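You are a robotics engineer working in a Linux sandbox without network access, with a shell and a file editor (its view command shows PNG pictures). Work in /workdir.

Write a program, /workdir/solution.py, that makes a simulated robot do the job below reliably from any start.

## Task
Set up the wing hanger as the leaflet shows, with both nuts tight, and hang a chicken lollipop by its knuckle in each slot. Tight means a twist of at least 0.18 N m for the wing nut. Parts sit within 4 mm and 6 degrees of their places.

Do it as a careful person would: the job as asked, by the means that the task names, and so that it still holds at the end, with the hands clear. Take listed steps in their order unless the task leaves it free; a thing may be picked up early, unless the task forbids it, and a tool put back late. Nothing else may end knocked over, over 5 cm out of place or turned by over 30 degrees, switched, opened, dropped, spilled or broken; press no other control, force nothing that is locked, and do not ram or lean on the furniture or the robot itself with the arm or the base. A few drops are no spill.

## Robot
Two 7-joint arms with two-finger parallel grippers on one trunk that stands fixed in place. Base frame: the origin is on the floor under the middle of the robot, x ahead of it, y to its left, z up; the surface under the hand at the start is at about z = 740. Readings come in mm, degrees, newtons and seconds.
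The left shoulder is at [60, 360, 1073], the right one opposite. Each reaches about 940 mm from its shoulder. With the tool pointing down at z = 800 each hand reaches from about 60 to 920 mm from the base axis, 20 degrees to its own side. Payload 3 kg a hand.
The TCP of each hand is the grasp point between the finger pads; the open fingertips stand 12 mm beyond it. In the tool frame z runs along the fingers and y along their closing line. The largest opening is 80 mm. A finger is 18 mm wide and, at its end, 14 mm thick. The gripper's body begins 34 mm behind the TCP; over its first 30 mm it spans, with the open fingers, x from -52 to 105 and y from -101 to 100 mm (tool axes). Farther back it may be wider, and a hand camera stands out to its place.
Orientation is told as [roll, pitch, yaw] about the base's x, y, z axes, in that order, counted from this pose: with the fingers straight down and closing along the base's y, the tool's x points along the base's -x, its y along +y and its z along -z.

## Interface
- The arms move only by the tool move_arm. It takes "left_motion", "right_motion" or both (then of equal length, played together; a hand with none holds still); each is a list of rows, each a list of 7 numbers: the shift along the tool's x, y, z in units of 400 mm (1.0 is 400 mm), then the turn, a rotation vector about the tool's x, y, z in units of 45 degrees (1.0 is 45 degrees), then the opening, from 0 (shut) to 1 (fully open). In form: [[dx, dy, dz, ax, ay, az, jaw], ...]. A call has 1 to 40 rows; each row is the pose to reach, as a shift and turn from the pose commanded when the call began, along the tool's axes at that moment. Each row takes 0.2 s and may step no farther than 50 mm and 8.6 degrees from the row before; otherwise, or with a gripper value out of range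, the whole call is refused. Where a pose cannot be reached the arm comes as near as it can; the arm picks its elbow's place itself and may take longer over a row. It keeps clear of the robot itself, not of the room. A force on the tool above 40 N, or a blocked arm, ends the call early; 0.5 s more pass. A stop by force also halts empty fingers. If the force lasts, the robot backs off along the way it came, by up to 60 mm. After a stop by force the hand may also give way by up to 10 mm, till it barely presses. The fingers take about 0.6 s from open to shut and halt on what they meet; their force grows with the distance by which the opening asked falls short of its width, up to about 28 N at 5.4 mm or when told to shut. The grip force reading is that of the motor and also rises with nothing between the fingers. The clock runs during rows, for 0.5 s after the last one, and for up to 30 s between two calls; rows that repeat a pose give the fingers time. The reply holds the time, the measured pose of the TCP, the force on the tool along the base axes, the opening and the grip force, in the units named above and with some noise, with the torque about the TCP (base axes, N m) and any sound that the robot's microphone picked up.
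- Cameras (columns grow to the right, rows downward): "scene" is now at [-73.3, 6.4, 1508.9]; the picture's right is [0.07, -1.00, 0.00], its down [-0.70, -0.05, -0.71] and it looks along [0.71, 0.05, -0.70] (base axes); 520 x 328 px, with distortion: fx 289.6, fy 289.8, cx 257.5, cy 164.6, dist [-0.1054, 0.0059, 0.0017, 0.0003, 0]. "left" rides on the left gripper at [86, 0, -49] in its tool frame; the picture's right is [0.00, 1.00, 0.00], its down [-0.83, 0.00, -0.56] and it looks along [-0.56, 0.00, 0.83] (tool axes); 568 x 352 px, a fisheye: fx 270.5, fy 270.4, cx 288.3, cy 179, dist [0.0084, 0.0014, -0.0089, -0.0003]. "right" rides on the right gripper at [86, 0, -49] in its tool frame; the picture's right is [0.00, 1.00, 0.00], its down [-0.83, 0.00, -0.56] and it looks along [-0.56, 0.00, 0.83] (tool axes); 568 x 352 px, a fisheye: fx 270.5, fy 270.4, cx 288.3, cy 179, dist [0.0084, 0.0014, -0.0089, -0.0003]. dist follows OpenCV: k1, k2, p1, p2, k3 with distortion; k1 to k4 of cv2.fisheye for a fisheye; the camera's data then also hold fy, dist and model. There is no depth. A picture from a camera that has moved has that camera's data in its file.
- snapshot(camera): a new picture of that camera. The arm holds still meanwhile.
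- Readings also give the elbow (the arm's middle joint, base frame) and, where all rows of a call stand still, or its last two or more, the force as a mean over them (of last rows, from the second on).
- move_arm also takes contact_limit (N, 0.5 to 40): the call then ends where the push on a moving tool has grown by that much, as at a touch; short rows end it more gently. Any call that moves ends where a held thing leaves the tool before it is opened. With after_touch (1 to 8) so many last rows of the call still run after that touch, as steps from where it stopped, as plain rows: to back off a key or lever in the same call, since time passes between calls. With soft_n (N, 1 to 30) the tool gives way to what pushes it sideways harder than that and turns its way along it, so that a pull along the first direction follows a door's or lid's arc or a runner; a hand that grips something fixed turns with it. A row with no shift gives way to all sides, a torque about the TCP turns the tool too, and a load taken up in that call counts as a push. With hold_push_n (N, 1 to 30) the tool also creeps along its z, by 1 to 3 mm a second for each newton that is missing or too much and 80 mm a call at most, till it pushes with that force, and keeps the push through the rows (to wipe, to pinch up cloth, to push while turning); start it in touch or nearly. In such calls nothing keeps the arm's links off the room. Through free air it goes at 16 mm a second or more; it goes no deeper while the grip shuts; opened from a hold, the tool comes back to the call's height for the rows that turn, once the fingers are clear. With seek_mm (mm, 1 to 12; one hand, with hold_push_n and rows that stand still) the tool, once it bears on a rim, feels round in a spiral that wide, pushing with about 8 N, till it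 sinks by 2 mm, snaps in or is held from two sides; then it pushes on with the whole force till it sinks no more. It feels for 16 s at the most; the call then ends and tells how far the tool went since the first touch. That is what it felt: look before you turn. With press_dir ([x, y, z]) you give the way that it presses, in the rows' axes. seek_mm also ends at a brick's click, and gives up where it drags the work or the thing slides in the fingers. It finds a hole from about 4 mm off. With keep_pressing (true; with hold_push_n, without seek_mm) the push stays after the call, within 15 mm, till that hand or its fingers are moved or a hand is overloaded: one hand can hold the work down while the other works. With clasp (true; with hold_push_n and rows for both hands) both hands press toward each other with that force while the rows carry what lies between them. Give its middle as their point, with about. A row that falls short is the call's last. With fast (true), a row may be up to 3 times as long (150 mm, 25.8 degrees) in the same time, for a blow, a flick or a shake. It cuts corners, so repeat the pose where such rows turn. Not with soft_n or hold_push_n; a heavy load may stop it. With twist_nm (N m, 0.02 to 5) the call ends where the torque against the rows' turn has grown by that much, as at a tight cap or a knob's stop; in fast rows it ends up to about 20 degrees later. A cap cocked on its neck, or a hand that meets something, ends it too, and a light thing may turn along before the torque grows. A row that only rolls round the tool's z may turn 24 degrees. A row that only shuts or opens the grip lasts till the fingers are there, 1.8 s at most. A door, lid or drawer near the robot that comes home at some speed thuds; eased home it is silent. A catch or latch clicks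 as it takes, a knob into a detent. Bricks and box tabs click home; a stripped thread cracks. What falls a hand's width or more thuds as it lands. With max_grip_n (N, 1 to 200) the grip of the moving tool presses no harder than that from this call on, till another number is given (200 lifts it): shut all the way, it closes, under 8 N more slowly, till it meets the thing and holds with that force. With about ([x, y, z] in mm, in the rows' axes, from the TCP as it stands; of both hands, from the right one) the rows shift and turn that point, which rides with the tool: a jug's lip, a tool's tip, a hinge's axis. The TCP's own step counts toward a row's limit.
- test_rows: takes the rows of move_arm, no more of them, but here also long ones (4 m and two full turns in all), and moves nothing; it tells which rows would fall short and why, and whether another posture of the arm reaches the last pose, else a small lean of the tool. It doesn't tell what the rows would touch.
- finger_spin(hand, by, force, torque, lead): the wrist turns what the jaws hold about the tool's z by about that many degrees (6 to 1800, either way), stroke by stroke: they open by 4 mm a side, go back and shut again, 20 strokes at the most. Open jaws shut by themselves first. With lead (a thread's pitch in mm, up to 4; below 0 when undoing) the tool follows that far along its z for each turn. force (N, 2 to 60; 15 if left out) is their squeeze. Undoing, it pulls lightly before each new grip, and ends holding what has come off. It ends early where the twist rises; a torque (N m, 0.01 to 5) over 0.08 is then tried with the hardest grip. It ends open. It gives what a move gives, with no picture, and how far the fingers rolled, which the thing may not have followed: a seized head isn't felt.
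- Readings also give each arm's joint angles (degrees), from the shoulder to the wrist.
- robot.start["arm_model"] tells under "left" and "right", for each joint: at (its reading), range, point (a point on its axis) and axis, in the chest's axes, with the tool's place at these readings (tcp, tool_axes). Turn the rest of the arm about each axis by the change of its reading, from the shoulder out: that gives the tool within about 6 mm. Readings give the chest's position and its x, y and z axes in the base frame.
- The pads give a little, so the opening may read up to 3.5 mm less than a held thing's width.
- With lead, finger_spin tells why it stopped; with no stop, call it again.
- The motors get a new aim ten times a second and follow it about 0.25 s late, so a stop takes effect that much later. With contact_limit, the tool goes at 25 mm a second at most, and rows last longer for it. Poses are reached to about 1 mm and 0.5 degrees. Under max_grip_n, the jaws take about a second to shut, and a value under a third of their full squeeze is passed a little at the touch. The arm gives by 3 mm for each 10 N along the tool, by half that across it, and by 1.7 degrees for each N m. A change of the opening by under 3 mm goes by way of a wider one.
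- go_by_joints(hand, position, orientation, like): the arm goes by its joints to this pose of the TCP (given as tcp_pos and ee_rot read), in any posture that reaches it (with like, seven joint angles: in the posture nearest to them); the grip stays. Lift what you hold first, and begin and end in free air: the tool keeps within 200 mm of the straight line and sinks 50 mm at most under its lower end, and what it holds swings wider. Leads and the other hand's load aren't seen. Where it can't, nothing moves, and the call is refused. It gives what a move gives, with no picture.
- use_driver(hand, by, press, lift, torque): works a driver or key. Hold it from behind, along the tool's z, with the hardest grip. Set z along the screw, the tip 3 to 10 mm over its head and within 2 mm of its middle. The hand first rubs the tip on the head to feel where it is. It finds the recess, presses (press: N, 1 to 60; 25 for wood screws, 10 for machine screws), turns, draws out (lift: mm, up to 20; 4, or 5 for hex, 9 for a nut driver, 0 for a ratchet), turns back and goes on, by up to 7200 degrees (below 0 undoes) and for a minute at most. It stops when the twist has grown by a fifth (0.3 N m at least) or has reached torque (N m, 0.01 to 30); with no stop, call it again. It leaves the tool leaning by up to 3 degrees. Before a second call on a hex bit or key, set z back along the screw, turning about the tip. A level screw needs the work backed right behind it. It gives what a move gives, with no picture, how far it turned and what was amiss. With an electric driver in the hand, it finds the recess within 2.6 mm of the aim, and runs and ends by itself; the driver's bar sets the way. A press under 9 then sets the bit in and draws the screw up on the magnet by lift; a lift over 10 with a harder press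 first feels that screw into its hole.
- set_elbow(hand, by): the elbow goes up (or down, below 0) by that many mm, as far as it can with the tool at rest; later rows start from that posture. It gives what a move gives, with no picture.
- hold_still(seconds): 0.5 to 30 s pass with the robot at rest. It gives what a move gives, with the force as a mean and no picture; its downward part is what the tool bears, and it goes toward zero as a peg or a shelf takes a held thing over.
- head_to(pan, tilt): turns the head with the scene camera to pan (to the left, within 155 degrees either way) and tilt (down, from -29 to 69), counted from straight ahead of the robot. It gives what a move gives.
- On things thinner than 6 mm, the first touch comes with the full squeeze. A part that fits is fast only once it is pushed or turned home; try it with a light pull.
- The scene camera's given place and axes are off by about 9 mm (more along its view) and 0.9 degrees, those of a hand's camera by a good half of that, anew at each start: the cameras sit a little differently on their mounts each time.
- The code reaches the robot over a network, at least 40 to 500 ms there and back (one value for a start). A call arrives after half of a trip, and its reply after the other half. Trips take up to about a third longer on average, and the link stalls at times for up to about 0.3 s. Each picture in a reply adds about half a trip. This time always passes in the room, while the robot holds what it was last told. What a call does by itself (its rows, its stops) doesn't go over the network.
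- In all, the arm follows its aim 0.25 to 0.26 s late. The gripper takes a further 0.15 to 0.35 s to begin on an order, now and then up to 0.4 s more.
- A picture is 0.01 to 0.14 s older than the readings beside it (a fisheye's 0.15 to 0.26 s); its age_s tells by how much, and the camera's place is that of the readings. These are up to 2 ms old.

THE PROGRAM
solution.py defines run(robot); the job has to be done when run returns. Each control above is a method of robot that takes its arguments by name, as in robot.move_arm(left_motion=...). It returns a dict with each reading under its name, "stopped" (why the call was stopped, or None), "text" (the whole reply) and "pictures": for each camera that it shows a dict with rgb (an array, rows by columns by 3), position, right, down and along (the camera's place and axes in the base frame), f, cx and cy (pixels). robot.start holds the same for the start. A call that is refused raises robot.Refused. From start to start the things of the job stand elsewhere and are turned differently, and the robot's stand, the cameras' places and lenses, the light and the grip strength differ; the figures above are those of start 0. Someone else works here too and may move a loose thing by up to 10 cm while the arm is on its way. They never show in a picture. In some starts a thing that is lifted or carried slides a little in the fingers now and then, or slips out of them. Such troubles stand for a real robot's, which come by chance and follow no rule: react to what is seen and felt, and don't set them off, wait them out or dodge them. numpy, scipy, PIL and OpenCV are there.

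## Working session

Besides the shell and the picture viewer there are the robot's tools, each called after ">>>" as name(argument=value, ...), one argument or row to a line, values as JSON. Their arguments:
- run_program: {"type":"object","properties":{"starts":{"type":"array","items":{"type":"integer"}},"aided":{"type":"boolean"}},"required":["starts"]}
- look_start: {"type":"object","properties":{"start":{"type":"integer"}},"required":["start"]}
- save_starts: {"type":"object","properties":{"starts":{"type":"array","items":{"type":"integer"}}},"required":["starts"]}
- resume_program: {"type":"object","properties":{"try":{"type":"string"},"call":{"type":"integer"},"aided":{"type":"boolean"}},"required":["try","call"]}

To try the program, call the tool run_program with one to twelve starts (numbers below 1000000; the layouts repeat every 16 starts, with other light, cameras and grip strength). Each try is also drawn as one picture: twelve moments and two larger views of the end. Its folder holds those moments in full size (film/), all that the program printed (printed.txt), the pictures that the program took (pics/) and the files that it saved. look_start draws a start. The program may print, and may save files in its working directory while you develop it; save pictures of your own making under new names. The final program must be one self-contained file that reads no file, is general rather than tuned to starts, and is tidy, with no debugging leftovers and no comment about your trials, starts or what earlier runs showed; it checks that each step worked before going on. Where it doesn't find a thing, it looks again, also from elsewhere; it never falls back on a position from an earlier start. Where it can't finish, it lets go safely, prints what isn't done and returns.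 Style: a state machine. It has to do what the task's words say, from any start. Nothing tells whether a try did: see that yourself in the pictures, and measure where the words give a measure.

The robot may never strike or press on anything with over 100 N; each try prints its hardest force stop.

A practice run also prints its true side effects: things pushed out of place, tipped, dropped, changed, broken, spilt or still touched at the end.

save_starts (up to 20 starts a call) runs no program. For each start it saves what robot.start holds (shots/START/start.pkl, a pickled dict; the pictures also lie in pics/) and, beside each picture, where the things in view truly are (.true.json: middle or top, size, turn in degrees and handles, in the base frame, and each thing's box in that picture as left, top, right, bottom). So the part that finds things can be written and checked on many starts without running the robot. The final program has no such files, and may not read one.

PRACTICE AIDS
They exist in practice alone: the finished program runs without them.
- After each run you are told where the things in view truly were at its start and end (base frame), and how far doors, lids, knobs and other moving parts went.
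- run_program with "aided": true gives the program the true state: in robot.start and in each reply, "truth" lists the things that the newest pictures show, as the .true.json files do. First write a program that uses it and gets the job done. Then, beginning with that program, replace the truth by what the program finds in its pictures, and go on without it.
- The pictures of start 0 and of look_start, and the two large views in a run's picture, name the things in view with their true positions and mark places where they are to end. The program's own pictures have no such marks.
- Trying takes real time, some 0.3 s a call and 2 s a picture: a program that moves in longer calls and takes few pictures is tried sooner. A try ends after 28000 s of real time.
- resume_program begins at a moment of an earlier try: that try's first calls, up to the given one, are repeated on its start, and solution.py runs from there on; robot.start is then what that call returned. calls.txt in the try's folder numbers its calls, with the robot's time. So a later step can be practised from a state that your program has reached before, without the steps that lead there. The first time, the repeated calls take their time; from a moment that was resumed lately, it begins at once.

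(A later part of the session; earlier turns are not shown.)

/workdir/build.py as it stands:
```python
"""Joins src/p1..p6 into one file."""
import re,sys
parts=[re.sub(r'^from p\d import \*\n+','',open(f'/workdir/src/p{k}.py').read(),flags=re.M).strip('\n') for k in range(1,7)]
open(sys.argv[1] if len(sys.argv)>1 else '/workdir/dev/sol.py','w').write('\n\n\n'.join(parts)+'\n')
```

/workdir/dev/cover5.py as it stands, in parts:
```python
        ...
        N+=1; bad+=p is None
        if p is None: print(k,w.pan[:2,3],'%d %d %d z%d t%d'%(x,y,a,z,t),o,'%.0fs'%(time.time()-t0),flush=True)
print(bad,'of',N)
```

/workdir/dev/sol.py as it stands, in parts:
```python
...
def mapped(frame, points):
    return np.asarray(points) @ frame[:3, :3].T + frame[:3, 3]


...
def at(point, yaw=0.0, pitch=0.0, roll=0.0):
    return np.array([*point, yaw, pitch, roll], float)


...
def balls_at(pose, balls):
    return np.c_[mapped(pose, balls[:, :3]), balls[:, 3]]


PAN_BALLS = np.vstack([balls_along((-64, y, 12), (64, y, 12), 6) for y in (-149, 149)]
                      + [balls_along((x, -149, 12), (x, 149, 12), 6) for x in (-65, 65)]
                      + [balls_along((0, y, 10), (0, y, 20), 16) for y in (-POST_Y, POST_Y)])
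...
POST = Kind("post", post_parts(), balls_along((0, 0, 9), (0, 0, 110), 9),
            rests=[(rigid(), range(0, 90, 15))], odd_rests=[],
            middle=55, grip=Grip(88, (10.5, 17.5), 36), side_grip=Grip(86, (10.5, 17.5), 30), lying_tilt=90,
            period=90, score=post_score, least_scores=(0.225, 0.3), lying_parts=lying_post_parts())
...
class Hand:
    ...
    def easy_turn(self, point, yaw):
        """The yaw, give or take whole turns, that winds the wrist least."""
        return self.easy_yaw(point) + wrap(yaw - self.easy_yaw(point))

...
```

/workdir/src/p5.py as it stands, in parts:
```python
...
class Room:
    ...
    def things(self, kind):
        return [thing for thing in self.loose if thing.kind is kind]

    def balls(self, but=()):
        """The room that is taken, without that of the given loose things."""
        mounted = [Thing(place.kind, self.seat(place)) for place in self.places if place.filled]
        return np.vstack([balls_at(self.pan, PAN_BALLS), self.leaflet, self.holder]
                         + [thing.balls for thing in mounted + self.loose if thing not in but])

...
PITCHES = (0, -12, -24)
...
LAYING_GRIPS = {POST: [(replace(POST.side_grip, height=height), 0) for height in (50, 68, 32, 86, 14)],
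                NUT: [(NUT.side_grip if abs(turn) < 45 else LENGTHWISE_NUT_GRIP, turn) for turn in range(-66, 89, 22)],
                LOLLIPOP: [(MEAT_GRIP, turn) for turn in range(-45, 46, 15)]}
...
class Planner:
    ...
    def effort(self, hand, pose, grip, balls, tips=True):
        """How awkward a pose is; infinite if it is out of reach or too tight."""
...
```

```bash
cd /workdir; python3 - <<'E'
s=open('dev/cover5.py').read()
s=s.replace("        if p is None: print(k,","""        if p is None:
            T=r.things(POST)[0]; B=r.balls(but=[T]); pk={}
            for hand,(grip,off),turn,pitch in product(j.hands,LAYING_GRIPS[POST],(0,180),(*PITCHES,-36)):
                pt=mapped(T.pose,grip.height*Z); q=at(pt,hand.easy_turn(pt,T.direction+turn+off),pitch)
                for nm,BB in (('all',B),('pan',balls_at(r.pan,PAN_BALLS)),('none',B+[0,0,-500,0])):
                    if j.planner.effort(hand,q,grip,BB)<np.inf: pk[nm]=pk.get(nm,'')+hand.side[0]
            o.append({k:(v.count('l'),v.count('r')) for k,v in pk.items()})
        if p is None: print(k,""")
open('dev/cover5.py','w').write(s)
E
export OMP_NUM_THREADS=1 OPENBLAS_NUM_THREADS=1; time python3 dev/cover5.py "[0,1,2,4,5,6,7,10,14,15]" 14
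```

```text
0 [730.  60.] -66 158 193 z7 t0 ['--', {'none': (30, 4), 'pan': (4, 2)}] 0s
0 [730.  60.] -41 -3 270 z11 t0 ['--', {'none': (20, 20)}] 0s
0 [730.  60.] -61 121 306 z25 t0 ['--', {'none': (20, 0)}] 0s
1 [580.  10.] 40 -26 288 z18 t8 ['--', {'none': (20, 24)}] 0s
1 [580.  10.] -39 120 289 z20 t-10 ['--', {'none': (20, 20)}] 0s
1 [580.  10.] 64 -40 173 z25 t0 ['--', {'none': (32, 38), 'pan': (14, 17)}] 0s
2 [680. -40.] 46 -69 297 z21 t11 ['--', {'none': (14, 40)}] 0s
2 [680. -40.] -46 33 114 z20 t11 ['--', {'none': (20, 36)}] 0s
2 [680. -40.] 51 118 291 z25 t0 ['--', {'none': (20, 2)}] 0s
2 [680. -40.] 69 -9 92 z25 t0 ['--', {'none': (14, 20)}] 0s
2 [680. -40.] -59 -4 274 z25 t0 ['--', {'none': (20, 20)}] 0s
4 [730. -90.] -1 -19 47 z11 t0 ['--', {'pan': (0, 7), 'none': (0, 20)}] 0s
4 [730. -90.] 65 42 106 z25 t0 ['--', {'none': (7, 0)}] 0s
4 [730. -90.] 48 -48 264 z11 t0 ['--', {'none': (0, 20)}] 0s
4 [730. -90.] -43 39 83 z11 t0 ['--', {'none': (20, 20)}] 0s
5 [580.  60.] 34 56 75 z11 t0 ['--', {'none': (32, 20)}] 0s
5 [580.  60.] 56 -84 109 z25 t0 ['--', {'none': (20, 28)}] 0s
5 [580.  60.] 69 -3 305 z25 t0 ['--', {'none': (20, 40)}] 0s
5 [580.  60.] 14 175 226 z26 t-1 ['--', {'none': (40, 18), 'pan': (14, 3)}] 0s
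5 [580.  60.] -19 161 9 z19 t-13 ['--', {'none': (40, 18)}] 0s
5 [580.  60.] -15 171 217 z26 t-1 ['--', {'none': (40, 21), 'pan': (11, 4)}] 0s
6 [680. -40.] -65 -28 242 z25 t0 ['--', {'none': (28, 20)}] 0s
6 [680. -40.] -63 -32 69 z25 t0 ['--', {'none': (20, 20)}] 0s
6 [680. -40.] -29 -57 266 z11 t0 ['--', {'none': (20, 20)}] 0s
7 [730.  10.] -16 -83 29 z18 t-8 ['--', {'none': (21, 30), 'pan': (1, 3)}] 0s
7 [730.  10.] 45 -69 33 z21 t12 ['--', {'none': (2, 18), 'pan': (0, 4)}] 0s
7 [730.  10.] 59 115 42 z25 t0 ['--', {'none': (27, 4)}] 0s
7 [730.  10.] 43 169 329 z26 t-2 ['--', {'none': (20, 0), 'pan': (4, 0)}] 0s
10 [580.  60.] 35 -68 59 z18 t9 ['--', {'none': (40, 20), 'pan': (4, 2)}] 0s
10 [580.  60.] 65 61 301 z25 t0 ['--', {'none': (20, 35)}] 0s
10 [580.  60.] -60 -72 76 z25 t0 ['--', {'none': (20, 20)}] 0s
14 [680.  10.] 34 -48 290 z11 t0 ['--', {'none': (19, 40)}] 0s
14 [680.  10.] 57 80 109 z25 t0 ['--', {'none': (20, 0)}] 0s
14 [680.  10.] 46 -72 297 z21 t11 ['--', {'none': (17, 40)}] 0s
15 [680. 110.] 26 184 128 z26 t2 ['--', {'pan': (12, 0), 'none': (20, 0)}] 0s
15 [680. 110.] 68 43 107 z25 t0 ['--', {'none': (20, 0)}] 0s
15 [680. 110.] 43 64 98 z11 t0 ['--', {'none': (20, 0)}] 0s
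15 [680. 110.] -29 222 346 z27 t0 ['--', {'pan': (20, 0), 'none': (20, 0)}] 0s
38 of 120
real	0m34.869s
user	0m34.555s
sys	0m0.216s
```

```bash
cd /workdir; ls; cmp solution.py dev/final_046.py && echo same; wc solution.py; grep -n "LAYING_GRIPS" -A8 src/*.py | head -80
```

```text
__pycache__
ba0.py
base.py
build.py
cam.py
dev
mont.py
pics
runs
shots
solution.py
src
start0
tab.py
tab2.py
v
same
 1828 11101 89494 solution.py
src/p5.py:203:LAYING_GRIPS = {POST: [(replace(POST.side_grip, height=height), 0) for height in (50, 68, 32, 86, 14)],
src/p5.py-204-                NUT: [(NUT.side_grip if abs(turn) < 45 else LENGTHWISE_NUT_GRIP, turn) for turn in range(-66, 89, 22)],
src/p5.py-205-                LOLLIPOP: [(MEAT_GRIP, turn) for turn in range(-45, 46, 15)]}
src/p5.py-206-BODY_CORNERS = [(x, y, z) for x, z in ((-45, -34), (-52, -48), (88, -48), (105, -60)) for y in (-101, 101)]
src/p5.py-207-
src/p5.py-208-
src/p5.py-209-@dataclass(eq=False)
src/p5.py-210-class Plan:
src/p5.py-211-    """How a hand takes a thing and where it puts it: into its place or, as the given result, on a free spot."""
--
src/p5.py:404:        for hand, (grip, offset), turn, pitch, roll in product(self.hands, LAYING_GRIPS[kind], (0, 180),
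src/p5.py-405-                                                               (*PITCHES, -36), rolls):
src/p5.py-406-            point = mapped(thing.pose, grip.height * Z) + rise * Z
src/p5.py-407-            pick = at(point, hand.easy_turn(point, direction + turn + offset), pitch, roll)
src/p5.py-408-            picks.append((self.effort(hand, pick, grip, balls) + 0.2 * abs(offset), hand, grip, pick))
src/p5.py-409-        picks = [choice for choice in sorted(picks, key=lambda choice: choice[0])[:8] if choice[0] < np.inf]
src/p5.py-410-        flat = rigid(pitch=max(kind.lying_tilt - tilt_of(thing.pose), -35)) @ rigid(yaw=-direction)
src/p5.py-411-        for aim in range(0, 360, 45) if picks else []:
src/p5.py-412-            for result in self.on_spots(thing, centred(thing.carried_by(rigid(yaw=aim) @ flat))):
```

```bash
cd /workdir; cat dev/mockall.sh; python3 build.py; cmp dev/sol.py solution.py && echo same; time bash dev/mockall.sh 2>&1 | tail -40
```

```text
cd /workdir; python3 dev/mock1.py "list(range(0,16,2))" > /tmp/a.txt & python3 dev/mock1.py "list(range(1,16,2))" > /tmp/b.txt; wait; cat /tmp/a.txt /tmp/b.txt
same
the right post: no post is to be found within reach
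the left post: no post is to be found within reach
the left post: no post is to be found within reach
the left post: no post is to be found with   
     elbow 230 (406, 308, 232, '[350. 355. 940.   0.  10.  -0.]') wall-elbow 254 limit (7, 'l', 4, 108) gbj 52 [(19, 2, 915), (55, 1, 1040)]
7 0 [730.  10.] 519s 268 calls 125 pics cpu 4 SEARCH SEARCH SEARCH SEARCH SEARCH SEARCH the right post: no post is to be found within reach
the right post: no post is to be found within reach
the right post: no post is to be found within reach
the left post: no post is to be found within reach
the left post: no post is to be found within reach
the left post: no post is to be found with   
     elbow 185 (403, 447, 76, '[807. 470. 940.   0.   0.  -0.]') wall-elbow 207 limit (8, 'l', 4, 5) gbj 26 [(17, 2, 915), (35, 2, 915)]
9 0 [630.  10.] 532s 279 calls 125 pics cpu 4 SEARCH SEARCH SEARCH SEARCH SEARCH SEARCH the right post: no post is to be found within reach
the right post: no post is to be found within reach
the right post: no post is to be found within reach
the left post: no post is to be found within reach
the left post: no post is to be found within reach
the left post: no post is to be found with   
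     elbow 202 (400, 372, 52, '[ 485.  375. 1040.    0.    0.   -0.]') wall-elbow 210 limit (8, 'l', 4, 5) gbj 36 [(17, 2, 915), (35, 2, 915)]
11 0 [730.  60.] 511s 268 calls 125 pics cpu 4 SEARCH SEARCH SEARCH SEARCH SEARCH SEARCH the right post: no post is to be found within reach
the right post: no post is to be found within reach
the right post: no post is to be found within reach
the left post: no post is to be found within reach
the left post: no post is to be found within reach
the left post: no post is to be found with   
     elbow 201 (414, 439, 181, '[807. 520. 940.   0.   0.  -0.]') wall-elbow 246 limit (8, 'l', 4, 6) gbj 24 [(19, 2, 915), (38, 2, 915)]
13 0 [730. -40.] 639s 334 calls 125 pics cpu 5 SEARCH SEARCH SEARCH SEARCH SEARCH SEARCH the right post: no post is to be found within reach
the right post: no post is to be found within reach
the right post: no post is to be found within reach
the left post: no post is to be found within reach
the left post: no post is to be found within reach
the left post: no post is to be found with   
     elbow 180 (393, 420, 54, '[ 485.  375. 1040.    0.    0.   -0.]') wall-elbow 167 limit (8, 'l', 4, 5) gbj 28 [(17, 2, 915), (37, 2, 915)]
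15 0 [680. 110.] 547s 287 calls 125 pics cpu 4 SEARCH SEARCH SEARCH SEARCH SEARCH SEARCH the right post: no post is to be found within reach
the right post: no post is to be found within reach
the right post: no post is to be found within reach
the left post: no post is to be found within reach
the left post: no post is to be found within reach
the left post: no post is to be found with   
     elbow 232 (429, 432, 191, '[757. 570. 940.   0.   0.  -0.]') wall-elbow 281 limit (8, 'l', 4, 5) gbj 42 [(19, 2, 915), (39, 2, 915)]
real	0m44.216s
user	1m22.761s
sys	0m0.244s
```

```bash
cd /workdir; diff dev/final_045.py dev/final_046.py
```

```text
9c9
< from dataclasses import dataclass
---
> from dataclasses import dataclass, replace
448c448
< def colour_step(views, rich, pale, weights, share=50):
---
> def colour_step(views, rich, pale, weights, share=50, shifts=0):
452,455c452,464
<         a, b = (sample(view.tone, view.project(points))[view.shows(points)] @ weights for points in (rich, pale))
<         if len(a) and len(b):
<             steps.append(np.percentile(a, 100 - share) - np.median(b))
<     return np.mean(steps) if steps else 0.0
---
>         shown = [points[view.shows(points)] for points in (rich, pale)]
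>         if all(map(len, shown)):
>             a, b = (sample(view.tone, view.project(points + shifts)) @ weights for points in shown)
>             steps.append(np.percentile(a, 100 - share, -1) - np.median(b, -1))
>     return np.mean(steps, 0) if steps else 0.0
> 
> 
> def bar_likeness(views, pose, shifts=np.zeros((1, 3)), blur=0):
>     """How well the views show the sides, the ends and the silvery colour of a lying post's top, at each shift."""
>     sides, ends = (likeness(part, views, pose, shifts, blur) for part in POST.lying_parts)
>     bar = np.linspace((-7, 0, 9), (-7, 0, 91), 6)
>     beside = np.vstack([bar + (0, 13, 0), bar - (0, 13, 0)])
>     return sides, ends, colour_step(views, mapped(pose, beside), mapped(pose, bar), [-1, 1, 1], 80, shifts[:, None])
459,460c468
<     """A standing post mirrors what is around it, so its shaft may be faint. A lying one is a silvery bar."""
<     sides, ends = (likeness(part, views, pose)[0] for part in POST.parts_in(pose))
---
>     """A standing post mirrors what is around it, so its shaft may be faint."""
461a470
>         sides, ends = (likeness(part, views, pose)[0] for part in POST.parts)
463,465c472
<     bar = np.linspace((-7, 0, 9), (-7, 0, 91), 6)
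<     beside = np.vstack([bar + (0, 13, 0), bar - (0, 13, 0)])
<     contrast = colour_step(views, mapped(pose, beside), mapped(pose, bar), [-1, 1, 1], 80)
---
>     sides, ends, contrast = map(np.max, bar_likeness(views, pose))
527,528c534
<             rests=[(rigid(), range(0, 90, 15))],
<             odd_rests=[(lying(90, 7, 55), range(first, first + 180, 6)) for first in (0, 180)],
---
>             rests=[(rigid(), range(0, 90, 15))], odd_rests=[],
549a556
> FALLEN_POST = [lying(tilt, height, 50) for tilt, height in ((90, 7), (90, 24), (81, 15), (99, 15), (72, 23), (108, 23))]
652c659
< def outlines(kind, rest, yaws, views, centre, span):
---
> def outlines(kind, views, centre, span):
654,655c661,663
<     step, used = (3, views) if kind is POST and tilt_of(rest) < UPRIGHT else (4, views[:1])
<     best = [sweep(kind.parts_in(rest), used, [rigid(tile, yaw) @ rest for yaw in yaws], grid(32, step), step / 2)[0]
---
>     (rest, yaws), = kind.rests
>     step, used = (3, views) if kind is POST else (4, views[:1])
>     best = [sweep(kind.parts, used, [rigid(tile, yaw) @ rest for yaw in yaws], grid(32, step), step / 2)[0]
665c673
<     """The thing, fitted to the views and scored. A post shows its height and its lean badly, so those stay."""
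---
>     """The thing, fitted to the views and scored. A standing post shows its height badly, so that stays."""
667,668c675,676
<     lean = 6.0 if kind is RAIL or kind is not POST and not thing.upright else 0.0
<     rise = 0.0 if kind is POST else 4.0
---
>     lean = 6.0 if kind is RAIL or not thing.upright else 0.0
>     rise = 0.0 if kind is POST and thing.upright else 4.0
673,674c681,682
< def recognise(kind, groups, views, point, floors):
<     """The ways in which a thing may rest near the point; a later group of rests is tried if none is certain yet."""
---
> def recognise(kind, views, point, floors):
>     """The ways in which a thing may rest near the point; the odd ones are tried if none is certain yet."""
676c684
<     for rests in groups:
---
>     for rests in (kind.rests, kind.odd_rests):
680c688
<             score, pose = sweep(kind.parts_in(rest), views, poses, grid(12, step), step / 2)[0]
---
>             score, pose = sweep(kind.parts, views, poses, grid(12, step), step / 2)[0]
688,689c696,722
< def detect(kind, groups, views, centre, span, taken, floors, close):
<     """The things of this kind within span of a centre on the board's level, but not inside the taken balls.
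---
> def sightings(kind, views, centre, span, free, floors):
>     """What may be things of this kind around the centre, other than fallen posts."""
>     points = (blobs if kind in (NUT, LOLLIPOP) else outlines)(kind, views, centre, span)
>     for point in [centre, *filter(free, points)][:5 if kind is RAIL else 10]:
>         yield from recognise(kind, views, point, floors(kind, point))
> 
> 
> def fallen_posts(kind, views, centre, span, free, floors):
>     """What may be posts that lie flat or across a rim. Bars are sought in one view, then placed by all."""
>     def best(used, poses, reach, step):
>         shifts = grid(reach, step)
>         marks = (bar_likeness(used, pose, shifts, step / 2) for pose in poses)
>         scores = np.array([np.minimum(sides, contrast) + 0.6 * ends for sides, ends, contrast in marks])
>         which, where = np.unravel_index(scores.argmax(), scores.shape)
>         return Thing(kind, rigid(shifts[where]) @ poses[which], scores.max())
> 
>     bars = [best(views[:1], [rigid(tile, yaw) @ lying(90, 14, 50) for yaw in range(0, 180, 6)], 32, 4)
>             for tile in grid(span + 29, 60) + centre]
>     for bar in [bar for bar in ranked(bars) if floors(kind, bar.middle)][:8]:
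>         guesses = [best(views, [rigid((*bar.middle[:2], height), bar.direction + yaw) @ rest
>                                 for yaw in range(-12, 13, 4)], 21, 3)
>                    for rest, height in product(FALLEN_POST, floors(kind, bar.middle))]
>         for guess in [guess for guess in ranked(guesses)[:3] if free(guess.middle)]:
>             post = refine(guess, views)
>             reverse = post.pose @ rigid(100 * Z, roll=180)
>             yield from (post, Thing(kind, reverse, kind.score(views, reverse)))
> 
691c724,727
<     floors tells at which heights such a thing may rest at a point.
---
> def detect(seek, kind, views, centre, span, taken, floors, close):
>     """The sound ones of the sightings that seek gives around a centre on the board's level.
> 
>     No thing is inside the taken balls; floors tells at which heights one may rest at a point.
697,699c733,741
<     points = (blobs(kind, views, centre, span) if kind in (NUT, LOLLIPOP)
<               else outlines(kind, *groups[0][0], views, centre, span))
<     points = [centre, *filter(free, points)][:5 if kind is RAIL else 10]
---
>     def resting(thing):
>         return thing.middle[2] > centre[2] - BOARD_THICKNESS - 3 and thing.bottom < centre[2] + HOLDER_HEIGHT + 4
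> 
>     return [thing for thing in seek(kind, views, centre, span, free, floors)
>             if thing.score > kind.least_scores[close] and resting(thing) and free(thing.middle)]
> 
> 
> def distinct(sightings, views):
>     """The best one of each set of sightings that show the same thing."""
701,704c743,744
<     for thing in ranked(sum((recognise(kind, groups, views, point, floors(kind, point)) for point in points), [])):
<         resting = thing.middle[2] > centre[2] - BOARD_THICKNESS - 3 and thing.bottom < centre[2] + HOLDER_HEIGHT + 4
<         if thing.score > kind.least_scores[close] and resting and free(thing.middle):
<             things += [] if any(overlap(thing, other, views) for other in things) else [thing]
---
>     for thing in ranked(sightings):
>         things += [] if any(overlap(thing, other, views) for other in things) else [thing]
998c1038
<         Lying posts are sought only where no new one stands.
---
>         Fallen posts are sought only where no new one stands.
1001,1003c1041,1043
<         for groups in ([kind.rests], [kind.odd_rests]) if kind is POST else [[kind.rests, kind.odd_rests]]:
<             taken = np.vstack([self.balls(but=known), *self.decoys])
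<             found += detect(kind, groups, views, on_board, span, taken, self.floors, close)
---
>         taken = np.vstack([self.balls(but=known), *self.decoys])
>         for seek in (sightings, fallen_posts) if kind is POST else (sightings,):
>             found = distinct(found + detect(seek, kind, views, on_board, span, taken, self.floors, close), views)
1040c1080
<     def way_in(self, place):
---
>     def way_in(self, place, start):
1042,1043c1082,1089
<         points = {NUT: [(-110, place.pose[1, 3], 0)], LOLLIPOP: [(np.sign(place.pose[0, 3]) * 85, -185, 0)]}
<         return [mapped(self.pan, point) for point in points.get(place.kind, [])]
---
>         if place.kind in (POST, RAIL):
>             points = []
>         elif place.pose[0, 3] > 0:
>             points = [(85, -185, 0)]
>         else:
>             beside = place.kind is LOLLIPOP and mapped(inverse(self.pan), start[:3])[0] > -105
>             points = [(-105, -185, 0)] * int(beside) + [(-110, place.pose[1, 3], 0)]
>         return [mapped(self.pan, point) for point in points]
1088c1134,1135
< LAYING_GRIPS = {POST: [(POST.side_grip, 0)],         # each with the turn of the hand against the lying thing
---
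> # The grips in which a lying thing is moved, each with the turn of the hand against the thing.
> LAYING_GRIPS = {POST: [(replace(POST.side_grip, height=height), 0) for height in (50, 68, 32, 86, 14)],
1479c1526
<         self.travel(hand, goal, via=room.way_in(place) if apart(hand.aim, goal) > 120 else [])
---
>         self.travel(hand, goal, via=room.way_in(place, hand.aim) if apart(hand.aim, goal) > 120 else [])
```

```bash
cd /workdir; grep -n "detect\|distinct" -r dev/mock*.py; grep -n "def detect" -A30 dev/mock.py | head -70; sed -n 1030,1060p solution.py
```

```text
dev/mock1.py:66:    sol.detect=lambda kind,groups,views,c,span,taken,floors,close:[Thing(t.kind,t.pose.copy(),1) for t in w.things if t.kind is kind and np.abs(t.middle-c)[:2].max()<span and t.bottom<765 and (norm(taken[:,:3]-t.middle,axis=1)>taken[:,3]+3).all()]
        return [self.board + 4] if self.in_pan(point) else [self.board, self.board - BOARD_THICKNESS]

    def in_pan(self, point):
        return (np.abs(mapped(inverse(self.pan), point)[:2]) < (60, 145)).all()

    def find(self, kind, views, centre, span, close):
        """Notes the things that the views show; unless they are from close by, a better earlier sighting stays.

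        Fallen posts are sought only where no new one stands.
        """
        found, known, on_board = [], self.things(kind), level(at(centre), self.board)[:3]
        taken = np.vstack([self.balls(but=known), *self.decoys])
        for seek in (sightings, fallen_posts) if kind is POST else (sightings,):
            found = distinct(found + detect(seek, kind, views, on_board, span, taken, self.floors, close), views)
            new = [thing for thing in found if not any(overlap(thing, other, views) for other in known)]
            if any(thing.score > kind.least_scores[1] for thing in new):
                break
        for thing in found:
            same = [other for other in self.things(kind) if overlap(thing, other, views)]
            if close or all(thing.score > other.score for other in same):
                self.loose = [other for other in self.loose if other not in same] + [thing]
        return found

    def hanger_in(self, views, kind):
        """The pan's pose by those parts of the hanger that a thing of this kind has to line up with."""
        mates = {POST: POST, RAIL: POST, NUT: RAIL, LOLLIPOP: RAIL}[kind]
        shape = [Placed(mates.shape, place.pose) for place in self.places if place.filled and place.kind is mates]
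        shape += {NUT: PAN_FRONT, LOLLIPOP: []}.get(kind, PAN_SHAPE)

        def swept(guess, turn, span, step):
            turned = [guess @ rigid(yaw=yaw) for yaw in np.linspace(-turn, turn, 17)]grep: dev/mock.py: No such file or directory
```

```bash
cd /workdir; sed -i 's/sol.detect=lambda kind,groups,views/sol.detect=lambda seek,kind,views/' dev/mock1.py; sed -n 55,80p dev/mock1.py; time bash dev/mockall.sh 2>&1 | cut -c1-260 | tail -40
```

```text
            s.r[h+'_finger_gap']=jaw
            if held:
                t=held[0]; s.held[h]=None
                if 20<tilt_of(t.pose)<65: t.pose=rigid((*t.middle[:2],750),33)
        s.r[h+'_tcp_pos']=list(p[:3]); s.r[h+'_ee_rot']=list(p[3:][::-1]); s.r['text']=''; s.r['stopped']=stop; s.r['time']+=.9; return s.r
def go(k,spin=0,drop=None,verbose=False):
    w=World(k,spin,drop)
    class V:
        def __init__(s,pic,mount=None,pose=None,gap=0): s.tool=None if pose is None else tool_frame(pose)
    V.eye=np.array([0,0,3000.]); sol.View=V; sol.find_pan=lambda *a:w.pan; sol.find_leaflet=lambda *a:w.pan@rigid((150,0,-10),10)
    sol.fit=lambda shape,views,pose,spread,*a,**k:(pose,np.zeros(len(spread))); sol.likeness=lambda *a:np.ones(1)
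    sol.detect=lambda seek,kind,views,c,span,taken,floors,close:[Thing(t.kind,t.pose.copy(),1) for t in w.things if t.kind is kind and np.abs(t.middle-c)[:2].max()<span and t.bottom<765 and (norm(taken[:,:3]-t.middle,axis=1)>taken[:,3]+3).all()]
    sol.Room.at_place=lambda r,pl,views:next((Thing(t.kind,r.seat(pl)) for t in w.things if t.kind is pl.kind and norm(t.pose[:3,3]-r.seat(pl)[:3,3])<8),None)
    log=[]
    class J(Job):
        def pick(s):
            p=s.plan; log.append('%s%s%s(%d,%d>%d,%d)'%(p.hand.side[0].upper(),p.thing.kind.name[0],'' if not p.result else '~relay' if p.thing.upright else '~stand' if p.result.upright else '~lay',*p.pick[3:5],*p.put[3:5])); return super().pick()
        def search(s): log.append('SEARCH'); return super().search()
    t0=time.time(); w.job=J(w); out=sys.stdout; import io; sys.stdout=io.StringIO()
    try: w.job.run()
    finally: txt=sys.stdout.getvalue(); sys.stdout=out
    print(k,spin,w.pan[:2,3],'%ds %d calls %d pics cpu %d'%(w.r['time'],w.calls,w.pics,time.time()-t0),' '.join(l for l in log if verbose or '~' in l or 'S' in l),'' if txt.startswith('The hanger') else txt[:300],w.notes[:3] or '',len(w.notes) or '','\n     elbow',w.lo,w.ey,'wall-elbow',int(w.pan[1,3]+600-w.ey[0]),'limit',w.lim,'gbj',len(w.gbj),sorted(w.gbj,key=lambda g:-g[1])[:2])
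if __name__=='__main__':
    for k in eval(sys.argv[1]): go(*(k if isinstance(k,tuple) else (k,)),verbose=len(sys.argv)>2)
0 0 [730.  60.] 959s 515 calls 119 pics cpu 27 Ln~relay(31,0>0,0) Ln~stand(-90,-14>90,58)    
     elbow 120 (436, 409, 244, '[615. 463. 746. -91. -14.   0.]') wall-elbow 224 limit (8, 'l', 4, 4) gbj 18 [(17, 2, 915), (35, 2, 915)]
2 0 [680. -40.] 1110s 592 calls 125 pics cpu 25 Rl~lay(54,0>0,0) Rl~stand(0,-22>-90,77) Rl~lay(22,-36>-30,-35) Rl~stand(0,-21>-90,77)    
     elbow 113 (398, 421, 53, '[ 485.  375. 1040.    0.    0.   -0.]') wall-elbow 162 limit (-2, 'r', 7, 525) gbj 52 [(523, 3, 919), (530, 3, 862)]
4 0 [730. -90.] 979s 525 calls 119 pics cpu 19 Rl~lay(85,0>0,0) Rl~stand(0,-22>-90,77)    
     elbow 160 (382, 467, 107, '[ 380.  375. 1040.    0.    0.    0.]') wall-elbow 128 limit (8, 'l', 4, 5) gbj 32 [(17, 2, 915), (36, 2, 915)]
6 0 [680. -40.] 932s 501 calls 116 pics cpu 18 Ln~relay(-20,0>0,0)    
     elbow 124 (398, 421, 52, '[ 485.  375. 1040.    0.    0.   -0.]') wall-elbow 162 limit (7, 'l', 4, 236) gbj 25 [(17, 2, 915), (35, 2, 915)]
8 0 [680.  60.] 894s 481 calls 113 pics cpu 15   ['HIT left [706.  37. 866.   0. -12.   0.] 0', 'HIT left [706.  37. 866.   0. -12.   0.] 0', 'HIT left [706.  37. 866.   0. -12.   0.] 0'] 3 
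     elbow 110 (391, 320, 53, '[ 485.  375. 1040.    0.    0.   -0.]') wall-elbow 269 limit (8, 'l', 4, 5) gbj 26 [(17, 2, 915), (36, 2, 915)]
10 0 [580.  60.] 989s 529 calls 119 pics cpu 19 Rl~lay(47,0>90,0) Ll~stand(-89,-22>90,77)    
     elbow 134 (394, 320, 363, '[ 485.  375. 1040.    0.    0.    0.]') wall-elbow 266 limit (2, 'l', 4, 215) gbj 40 [(20, 2, 915), (56, 1, 1040)]
12 0 [580.  10.] 997s 534 calls 119 pics cpu 21 Rl~lay(-68,0>0,0) Rl~stand(0,-22>-90,77)    
     elbow 154 (397, 371, 53, '[ 485.  375. 1040.    0.    0.   -0.]') wall-elbow 213 limit (-5, 'l', 4, 220) gbj 44 [(485, 2, 890), (19, 1, 915)]
14 0 [680.  10.] 1058s 564 calls 122 pics cpu 25 Rn~stand(179,-14>-90,58) Rl~lay(18,-12>105,-11) Ll~stand(-90,-22>90,77)  ['REACH right [411. 184. 868.  30.  26.   0.] 0 -45', 'REACH right [428. 210. 868.  28.  26.   0.] 0 -47'] 2 
     elbow 162 (390, 369, 555, '[ 485.  375. 1040.    0.    0.    0.]') wall-elbow 220 limit (6, 'r', 4, 212) gbj 36 [(17, 2, 915), (35, 2, 915)]
1 0 [580.  10.] 917s 492 calls 113 pics cpu 13     
     elbow 111 (397, 371, 52, '[ 485.  375. 1040.    0.    0.   -0.]') wall-elbow 213 limit (-1, 'l', 4, 132) gbj 36 [(19, 1, 915), (37, 1, 915)]
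3 0 [730.  10.] 913s 490 calls 113 pics cpu 13   ['HIT right [756. -13. 866.   0. -12.  -0.] 0', 'HIT right [756. -13. 866.   0. -12.  -0.] 0', 'HIT right [756. -13. 866.   0. -12.  -0.] 0'] 3 
     elbow 125 (390, 369, 129, '[ 485.  375. 1040.    0.    0.    0.]') wall-elbow 220 limit (8, 'l', 4, 6) gbj 24 [(18, 2, 915), (36, 2, 915)]
5 0 [580.  60.] 990s 532 calls 119 pics cpu 20 Rl~lay(98,0>0,0) Rl~stand(0,-22>-90,77)    
     elbow 118 (392, 320, 406, '[ 485.  375. 1040.    0.    0.    0.]') wall-elbow 268 limit (7, 'r', 4, 455) gbj 38 [(19, 2, 915), (371, 2, 937)]
7 0 [730.  10.] 930s 500 calls 116 pics cpu 18 Ln~relay(-69,0>0,0)    
     elbow 137 (388, 369, 145, '[ 485.  375. 1040.   -0.    0.    0.]') wall-elbow 222 limit (8, 'l', 4, 5) gbj 18 [(17, 2, 915), (35, 2, 915)]
9 0 [630.  10.] 921s 494 calls 116 pics cpu 19 Ln~stand(-90,-14>90,58)    
     elbow 153 (400, 372, 52, '[ 485.  375. 1040.    0.    0.   -0.]') wall-elbow 210 limit (3, 'l', 4, 129) gbj 20 [(17, 2, 915), (35, 2, 915)]
11 0 [730.  60.] 932s 503 calls 116 pics cpu 17 Ln~relay(-44,0>0,0)    
     elbow 133 (390, 319, 146, '[ 485.  375. 1040.   -0.    0.    0.]') wall-elbow 270 limit (8, 'l', 4, 6) gbj 21 [(19, 2, 915), (38, 2, 915)]
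13 0 [730. -40.] 993s 533 calls 119 pics cpu 18 Rl~lay(70,0>0,0) Rl~stand(0,-22>-90,77)    
     elbow 120 (393, 420, 54, '[ 485.  375. 1040.    0.    0.   -0.]') wall-elbow 167 limit (8, 'l', 4, 5) gbj 28 [(17, 2, 915), (37, 2, 915)]
15 0 [680. 110.] 1029s 552 calls 122 pics cpu 24 Ln~stand(-95,-14>90,58) Rl~lay(26,-24>15,-24) Rl~stand(0,-22>-90,77)    
     elbow 134 (452, 396, 229, '[544. 510. 746. -96. -14.   0.]') wall-elbow 258 limit (8, 'l', 4, 5) gbj 34 [(19, 2, 915), (39, 2, 915)]
real	2m52.680s
user	5m13.958s
sys	0m0.285s
```

>>> run_program(
  starts=[161,167,171,172],
)

```text
start 161: the program ran to its end; ended at 1215 s after 685 calls; force stops 0; side effects: none; picture: runs/047_start161/film.png
truly, at the start (base frame, mm): hanger post middle [535.0, 225.0, 808.0], turned -90.0 degrees; hanger post middle [605.0, 225.0, 808.0], turned -90.0 degrees; slotted rail middle [394.0, 15.0, 761.0], turned -97.0 degrees; chicken lollipop middle [465.0, -393.0, 782.0], turned -35.0 degrees; chicken lollipop middle [485.0, -317.0, 796.0], turned -55.0 degrees; chicken lollipop middle [554.0, -300.0, 796.0], turned -90.0 degrees; chicken lollipop middle [623.0, -319.0, 796.0], turned 67.0 degrees; chicken lollipop middle [438.0, -235.0, 796.0], turned -74.0 degrees; chicken lollipop middle [496.0, -210.0, 796.0], turned 170.0 degrees; chicken lollipop middle [548.0, -245.0, 796.0], turned -87.0 degrees; chicken lollipop middle [569.0, -171.0, 792.0], turned -2.0 degrees; wing nut middle [361.0, 237.0, 760.0], turned -61.0 degrees; wing nut middle [381.0, 292.0, 760.0], turned -83.0 degrees; steel dish middle [520.0, -265.0, 756.0], turned -90.0 degrees; brown drumette middle [670.0, -438.0, 758.0], turned -176.0 degrees; yellow drumette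 middle [670.0, -499.0, 759.0], turned -2.0 degrees
truly, at the end (base frame, mm): hanger post middle [580.0, -115.0, 812.0], turned -93.0 degrees; hanger post middle [580.0, 135.0, 812.0], turned -92.0 degrees; slotted rail middle [579.0, 10.0, 865.0], turned -90.0 degrees; chicken lollipop middle [553.0, -14.0, 832.0], turned -65.0 degrees; chicken lollipop middle [552.0, 32.0, 832.0], turned -54.0 degrees; chicken lollipop middle [553.0, 79.0, 832.0], turned -90.0 degrees; chicken lollipop middle [606.0, -59.0, 832.0], turned 67.0 degrees; chicken lollipop middle [605.0, -13.0, 832.0], turned -74.0 degrees; chicken lollipop middle [605.0, 78.0, 832.0], turned 156.0 degrees; chicken lollipop middle [605.0, 32.0, 832.0], turned -132.0 degrees; chicken lollipop middle [553.0, -60.0, 832.0], turned -92.0 degrees; wing nut middle [580.0, -115.0, 868.0], turned -63.0 degrees; wing nut middle [580.0, 135.0, 868.0], turned -42.0 degrees; steel dish middle [520.0, -265.0, 756.0], turned -90.0 degrees; yellow drumette middle [670.0, -499.0, 759.0], turned -2.0 degrees; brown drumette middle [670.0, -438.0, 758.0], turned -176.0 degrees
the lollipop in near slot 3: the lollipop slipped out
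The hanger is set up and every slot holds a lollipop.

start 167: the program ran to its end; ended at 1107 s after 702 calls; force stops 0; side effects: none; picture: runs/047_start167/film.png
truly, at the start (base frame, mm): hanger post middle [685.0, 225.0, 808.0], turned -90.0 degrees; hanger post middle [755.0, 225.0, 808.0], turned -90.0 degrees; slotted rail middle [580.0, 50.0, 761.0], turned -90.0 degrees; chicken lollipop middle [550.0, -304.0, 796.0], turned 95.0 degrees; chicken lollipop middle [637.0, -300.0, 796.0], turned -90.0 degrees; chicken lollipop middle [704.0, -300.0, 796.0], turned -90.0 degrees; chicken lollipop middle [760.0, -362.0, 792.0], turned -95.0 degrees; chicken lollipop middle [525.0, -171.0, 792.0], turned -44.0 degrees; chicken lollipop middle [637.0, -230.0, 796.0], turned -90.0 degrees; chicken lollipop middle [704.0, -230.0, 796.0], turned -90.0 degrees; chicken lollipop middle [758.0, -284.0, 796.0], turned -60.0 degrees; wing nut middle [615.0, 294.0, 760.0], turned -69.0 degrees; wing nut middle [545.0, 362.0, 760.0], turned 124.0 degrees; steel dish middle [670.0, -265.0, 756.0], turned -90.0 degrees; yellow prep board middle [670.0, 10.0, 755.0], turned -90.0 degrees; drip pan middle [730.0, 10.0, 766.0], turned -90.0 degrees
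truly, at the end (base frame, mm): hanger post middle [730.0, -115.0, 812.0], turned -92.0 degrees; hanger post middle [730.0, 135.0, 812.0], turned -93.0 degrees; slotted rail middle [731.0, 11.0, 865.0], turned -90.0 degrees; chicken lollipop middle [705.0, -59.0, 832.0], turned 95.0 degrees; chicken lollipop middle [757.0, -59.0, 832.0], turned -90.0 degrees; chicken lollipop middle [705.0, 33.0, 832.0], turned -90.0 degrees; chicken lollipop middle [705.0, -13.0, 832.0], turned -95.0 degrees; chicken lollipop middle [758.0, 79.0, 832.0], turned -29.0 degrees; chicken lollipop middle [757.0, 33.0, 832.0], turned -45.0 degrees; chicken lollipop middle [705.0, 79.0, 832.0], turned -120.0 degrees; chicken lollipop middle [757.0, -12.0, 832.0], turned -45.0 degrees; wing nut middle [730.0, -115.0, 868.0], turned 9.0 degrees; wing nut middle [730.0, 135.0, 868.0], turned 137.0 degrees; steel dish middle [670.0, -265.0, 756.0], turned -90.0 degrees
the left wing nut: the nut has been moved
the lollipop in near slot 1: the lollipop slipped out
The hanger is set up and every slot holds a lollipop.

start 171: the program ran to its end; ended at 1215 s after 662 calls; force stops 0; side effects: none; picture: runs/047_start171/film.png
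truly, at the start (base frame, mm): hanger post middle [685.0, 275.0, 808.0], turned -90.0 degrees; hanger post middle [755.0, 275.0, 808.0], turned -90.0 degrees; slotted rail middle [580.0, 100.0, 761.0], turned -90.0 degrees; chicken lollipop middle [581.0, -204.0, 796.0], turned 102.0 degrees; chicken lollipop middle [644.0, -266.0, 796.0], turned 112.0 degrees; chicken lollipop middle [704.0, -250.0, 796.0], turned -90.0 degrees; chicken lollipop middle [788.0, -267.0, 796.0], turned -37.0 degrees; chicken lollipop middle [526.0, -100.0, 792.0], turned 6.0 degrees; chicken lollipop middle [637.0, -180.0, 796.0], turned -90.0 degrees; chicken lollipop middle [687.0, -171.0, 796.0], turned 0.0 degrees; chicken lollipop middle [790.0, -169.0, 796.0], turned 144.0 degrees; wing nut middle [535.0, 275.0, 760.0], turned 136.0 degrees; wing nut middle [547.0, 380.0, 760.0], turned 85.0 degrees; steel dish middle [670.0, -215.0, 756.0], turned -90.0 degrees; yellow prep board middle [670.0, 60.0, 755.0], turned -90.0 degrees; drip pan middle [730.0, 60.0, 766.0], turned -90.0 degrees
truly, at the end (base frame, mm): hanger post middle [730.0, -65.0, 812.0], turned -93.0 degrees; hanger post middle [730.0, 185.0, 812.0], turned -92.0 degrees; slotted rail middle [730.0, 59.0, 865.0], turned -90.0 degrees; chicken lollipop middle [756.0, 36.0, 832.0], turned 102.0 degrees; chicken lollipop middle [704.0, 36.0, 832.0], turned 112.0 degrees; chicken lollipop middle [756.0, -9.0, 832.0], turned -75.0 degrees; chicken lollipop middle [704.0, -10.0, 832.0], turned -38.0 degrees; chicken lollipop middle [756.0, 128.0, 832.0], turned 7.0 degrees; chicken lollipop middle [756.0, 83.0, 832.0], turned -75.0 degrees; chicken lollipop middle [704.0, 129.0, 832.0], turned -24.0 degrees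; chicken lollipop middle [704.0, 83.0, 832.0], turned 70.0 degrees; wing nut middle [730.0, -65.0, 868.0], turned -167.0 degrees; wing nut middle [730.0, 185.0, 868.0], turned -35.0 degrees
The hanger is set up and every slot holds a lollipop.

start 172: the program ran to its end; ended at 1298 s after 724 calls; force stops 0; side effects: none; picture: runs/047_start172/film.png
truly, at the start (base frame, mm): hanger post middle [535.0, 225.0, 808.0], turned -90.0 degrees; hanger post middle [605.0, 225.0, 808.0], turned -90.0 degrees; slotted rail middle [430.0, 50.0, 761.0], turned -90.0 degrees; chicken lollipop middle [428.0, -282.0, 796.0], turned 95.0 degrees; chicken lollipop middle [487.0, -300.0, 796.0], turned -90.0 degrees; chicken lollipop middle [554.0, -300.0, 796.0], turned -90.0 degrees; chicken lollipop middle [544.0, -427.0, 754.0], turned -159.0 degrees; chicken lollipop middle [397.0, -146.0, 792.0], turned -119.0 degrees; chicken lollipop middle [475.0, -149.0, 792.0], turned -49.0 degrees; chicken lollipop middle [541.0, -247.0, 796.0], turned -17.0 degrees; chicken lollipop middle [633.0, -248.0, 796.0], turned -167.0 degrees; wing nut middle [388.0, 258.0, 760.0], turned -74.0 degrees; wing nut middle [350.0, 362.0, 750.0], turned 124.0 degrees; steel dish middle [520.0, -265.0, 756.0], turned -90.0 degrees; leaflet middle [812.0, 99.0, 873.0], turned -93.0 degrees; brown drumette middle [670.0, -438.0, 758.0], turned -176.0 degrees
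truly, at the end (base frame, mm): hanger post middle [580.0, -116.0, 812.0], turned -92.0 degrees; hanger post middle [580.0, 134.0, 812.0], turned -93.0 degrees; slotted rail middle [580.0, 10.0, 865.0], turned -90.0 degrees; chicken lollipop middle [607.0, -14.0, 832.0], turned 95.0 degrees; chicken lollipop middle [554.0, -14.0, 832.0], turned -90.0 degrees; chicken lollipop middle [554.0, 79.0, 832.0], turned -60.0 degrees; chicken lollipop middle [554.0, -59.0, 832.0], turned -11.0 degrees; chicken lollipop middle [607.0, 31.0, 832.0], turned -119.0 degrees; chicken lollipop middle [607.0, 78.0, 832.0], turned -64.0 degrees; chicken lollipop middle [552.0, 33.0, 832.0], turned -47.0 degrees; chicken lollipop middle [606.0, -59.0, 832.0], turned 177.0 degrees; wing nut middle [580.0, -116.0, 868.0], turned -62.0 degrees; wing nut middle [580.0, 134.0, 868.0], turned 134.0 degrees; steel dish middle [520.0, -265.0, 756.0], turned -90.0 degrees; yellow drumette middle [670.0, -499.0, 759.0], turned -2.0 degrees; brown drumette middle [670.0, -438.0, 758.0], turned -176.0 degrees
The hanger is set up and every slot holds a lollipop.
```

```bash
cd /workdir; ls runs | tail -5
```

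```text
046_start6
047_start161
047_start167
047_start171
047_start172
```

```bash
cd /workdir; ls -ld --time-style=full-iso runs/047_*; for d in runs/047_*; do ls -l --time-style=full-iso $d | head -8; done; ls -l --time-style=full-iso /tmp/a.txt; uptime; nproc; ps aux --sort=-%cpu | head -5
```

```text
drwxr-xr-x 4 agent agent 4096 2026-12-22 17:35:15.752146256 +0000 runs/047_start161
drwxr-xr-x 4 agent agent 4096 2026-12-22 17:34:09.748149220 +0000 runs/047_start167
drwxr-xr-x 4 agent agent 4096 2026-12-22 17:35:43.808144996 +0000 runs/047_start171
drwxr-xr-x 4 agent agent 4096 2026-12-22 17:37:43.936139601 +0000 runs/047_start172
total 1564
-rw-r--r-- 1 agent agent   14524 1970-01-01 00:00:00.000000000 +0000 calls.txt
drwxr-xr-x 2 agent agent    4096 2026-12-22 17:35:15.656146260 +0000 film
-rw-r--r-- 1 agent agent 1470635 1970-01-01 00:00:00.000000000 +0000 film.png
drwxr-xr-x 2 agent agent   12288 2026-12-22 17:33:56.099166149 +0000 pics
-rw-r--r-- 1 agent agent     108 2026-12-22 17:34:04.180149470 +0000 printed.txt
-rw-r--r-- 1 agent agent   89494 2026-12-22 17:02:31.208407610 +0000 solution.py
total 1612
-rw-r--r-- 1 agent agent   14705 1970-01-01 00:00:00.000000000 +0000 calls.txt
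drwxr-xr-x 2 agent agent    4096 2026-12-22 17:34:09.616149226 +0000 film
-rw-r--r-- 1 agent agent 1522466 1970-01-01 00:00:00.000000000 +0000 film.png
drwxr-xr-x 2 agent agent   12288 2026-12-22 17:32:52.257731632 +0000 pics
-rw-r--r-- 1 agent agent     150 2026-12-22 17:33:01.238083316 +0000 printed.txt
-rw-r--r-- 1 agent agent   89494 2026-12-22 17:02:31.436907158 +0000 solution.py
total 1568
-rw-r--r-- 1 agent agent   13937 1970-01-01 00:00:00.000000000 +0000 calls.txt
drwxr-xr-x 2 agent agent    4096 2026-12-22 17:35:43.624145004 +0000 film
-rw-r--r-- 1 agent agent 1475155 1970-01-01 00:00:00.000000000 +0000 film.png
drwxr-xr-x 2 agent agent   12288 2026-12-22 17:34:23.622799069 +0000 pics
-rw-r--r-- 1 agent agent      54 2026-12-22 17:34:35.968148042 +0000 printed.txt
-rw-r--r-- 1 agent agent   89494 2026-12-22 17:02:27.301070533 +0000 solution.py
total 1600
-rw-r--r-- 1 agent agent   15427 1970-01-01 00:00:00.000000000 +0000 calls.txt
drwxr-xr-x 2 agent agent    4096 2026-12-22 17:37:43.764139608 +0000 film
-rw-r--r-- 1 agent agent 1509033 1970-01-01 00:00:00.000000000 +0000 film.png
drwxr-xr-x 2 agent agent   12288 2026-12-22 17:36:26.170408670 +0000 pics
-rw-r--r-- 1 agent agent      54 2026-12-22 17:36:35.006310103 +0000 printed.txt
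-rw-r--r-- 1 agent agent   89494 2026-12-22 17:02:29.867417085 +0000 solution.py
-rw-r--r-- 1 agent agent 2162 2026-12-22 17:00:02.816241145 +0000 /tmp/a.txt
 17:38:03 up  5:42,  0 users,  load average: 0.09, 0.18, 0.29
2
USER       PID %CPU %MEM    VSZ   RSS TTY      STAT START   TIME COMMAND
root       434  0.6  0.0      0     0 ?        I    11:55   2:09 [kdamond.0]
root         1  0.6  0.3  66904 14240 ?        S<Ll 11:55   2:03 /process_api --firecracker-init --addr 0.0.0.0:2024 --max-ws-buffer-size 32768 --block-local-connections --log-vsock-port 5002 --control-vsock-port 5001 --listen-vsock-port 2024 --tcp-readiness-only --auth-required
root      5389  0.0  0.0      0     0 ?        I    17:02   0:00 [kworker/1:0-events]
```

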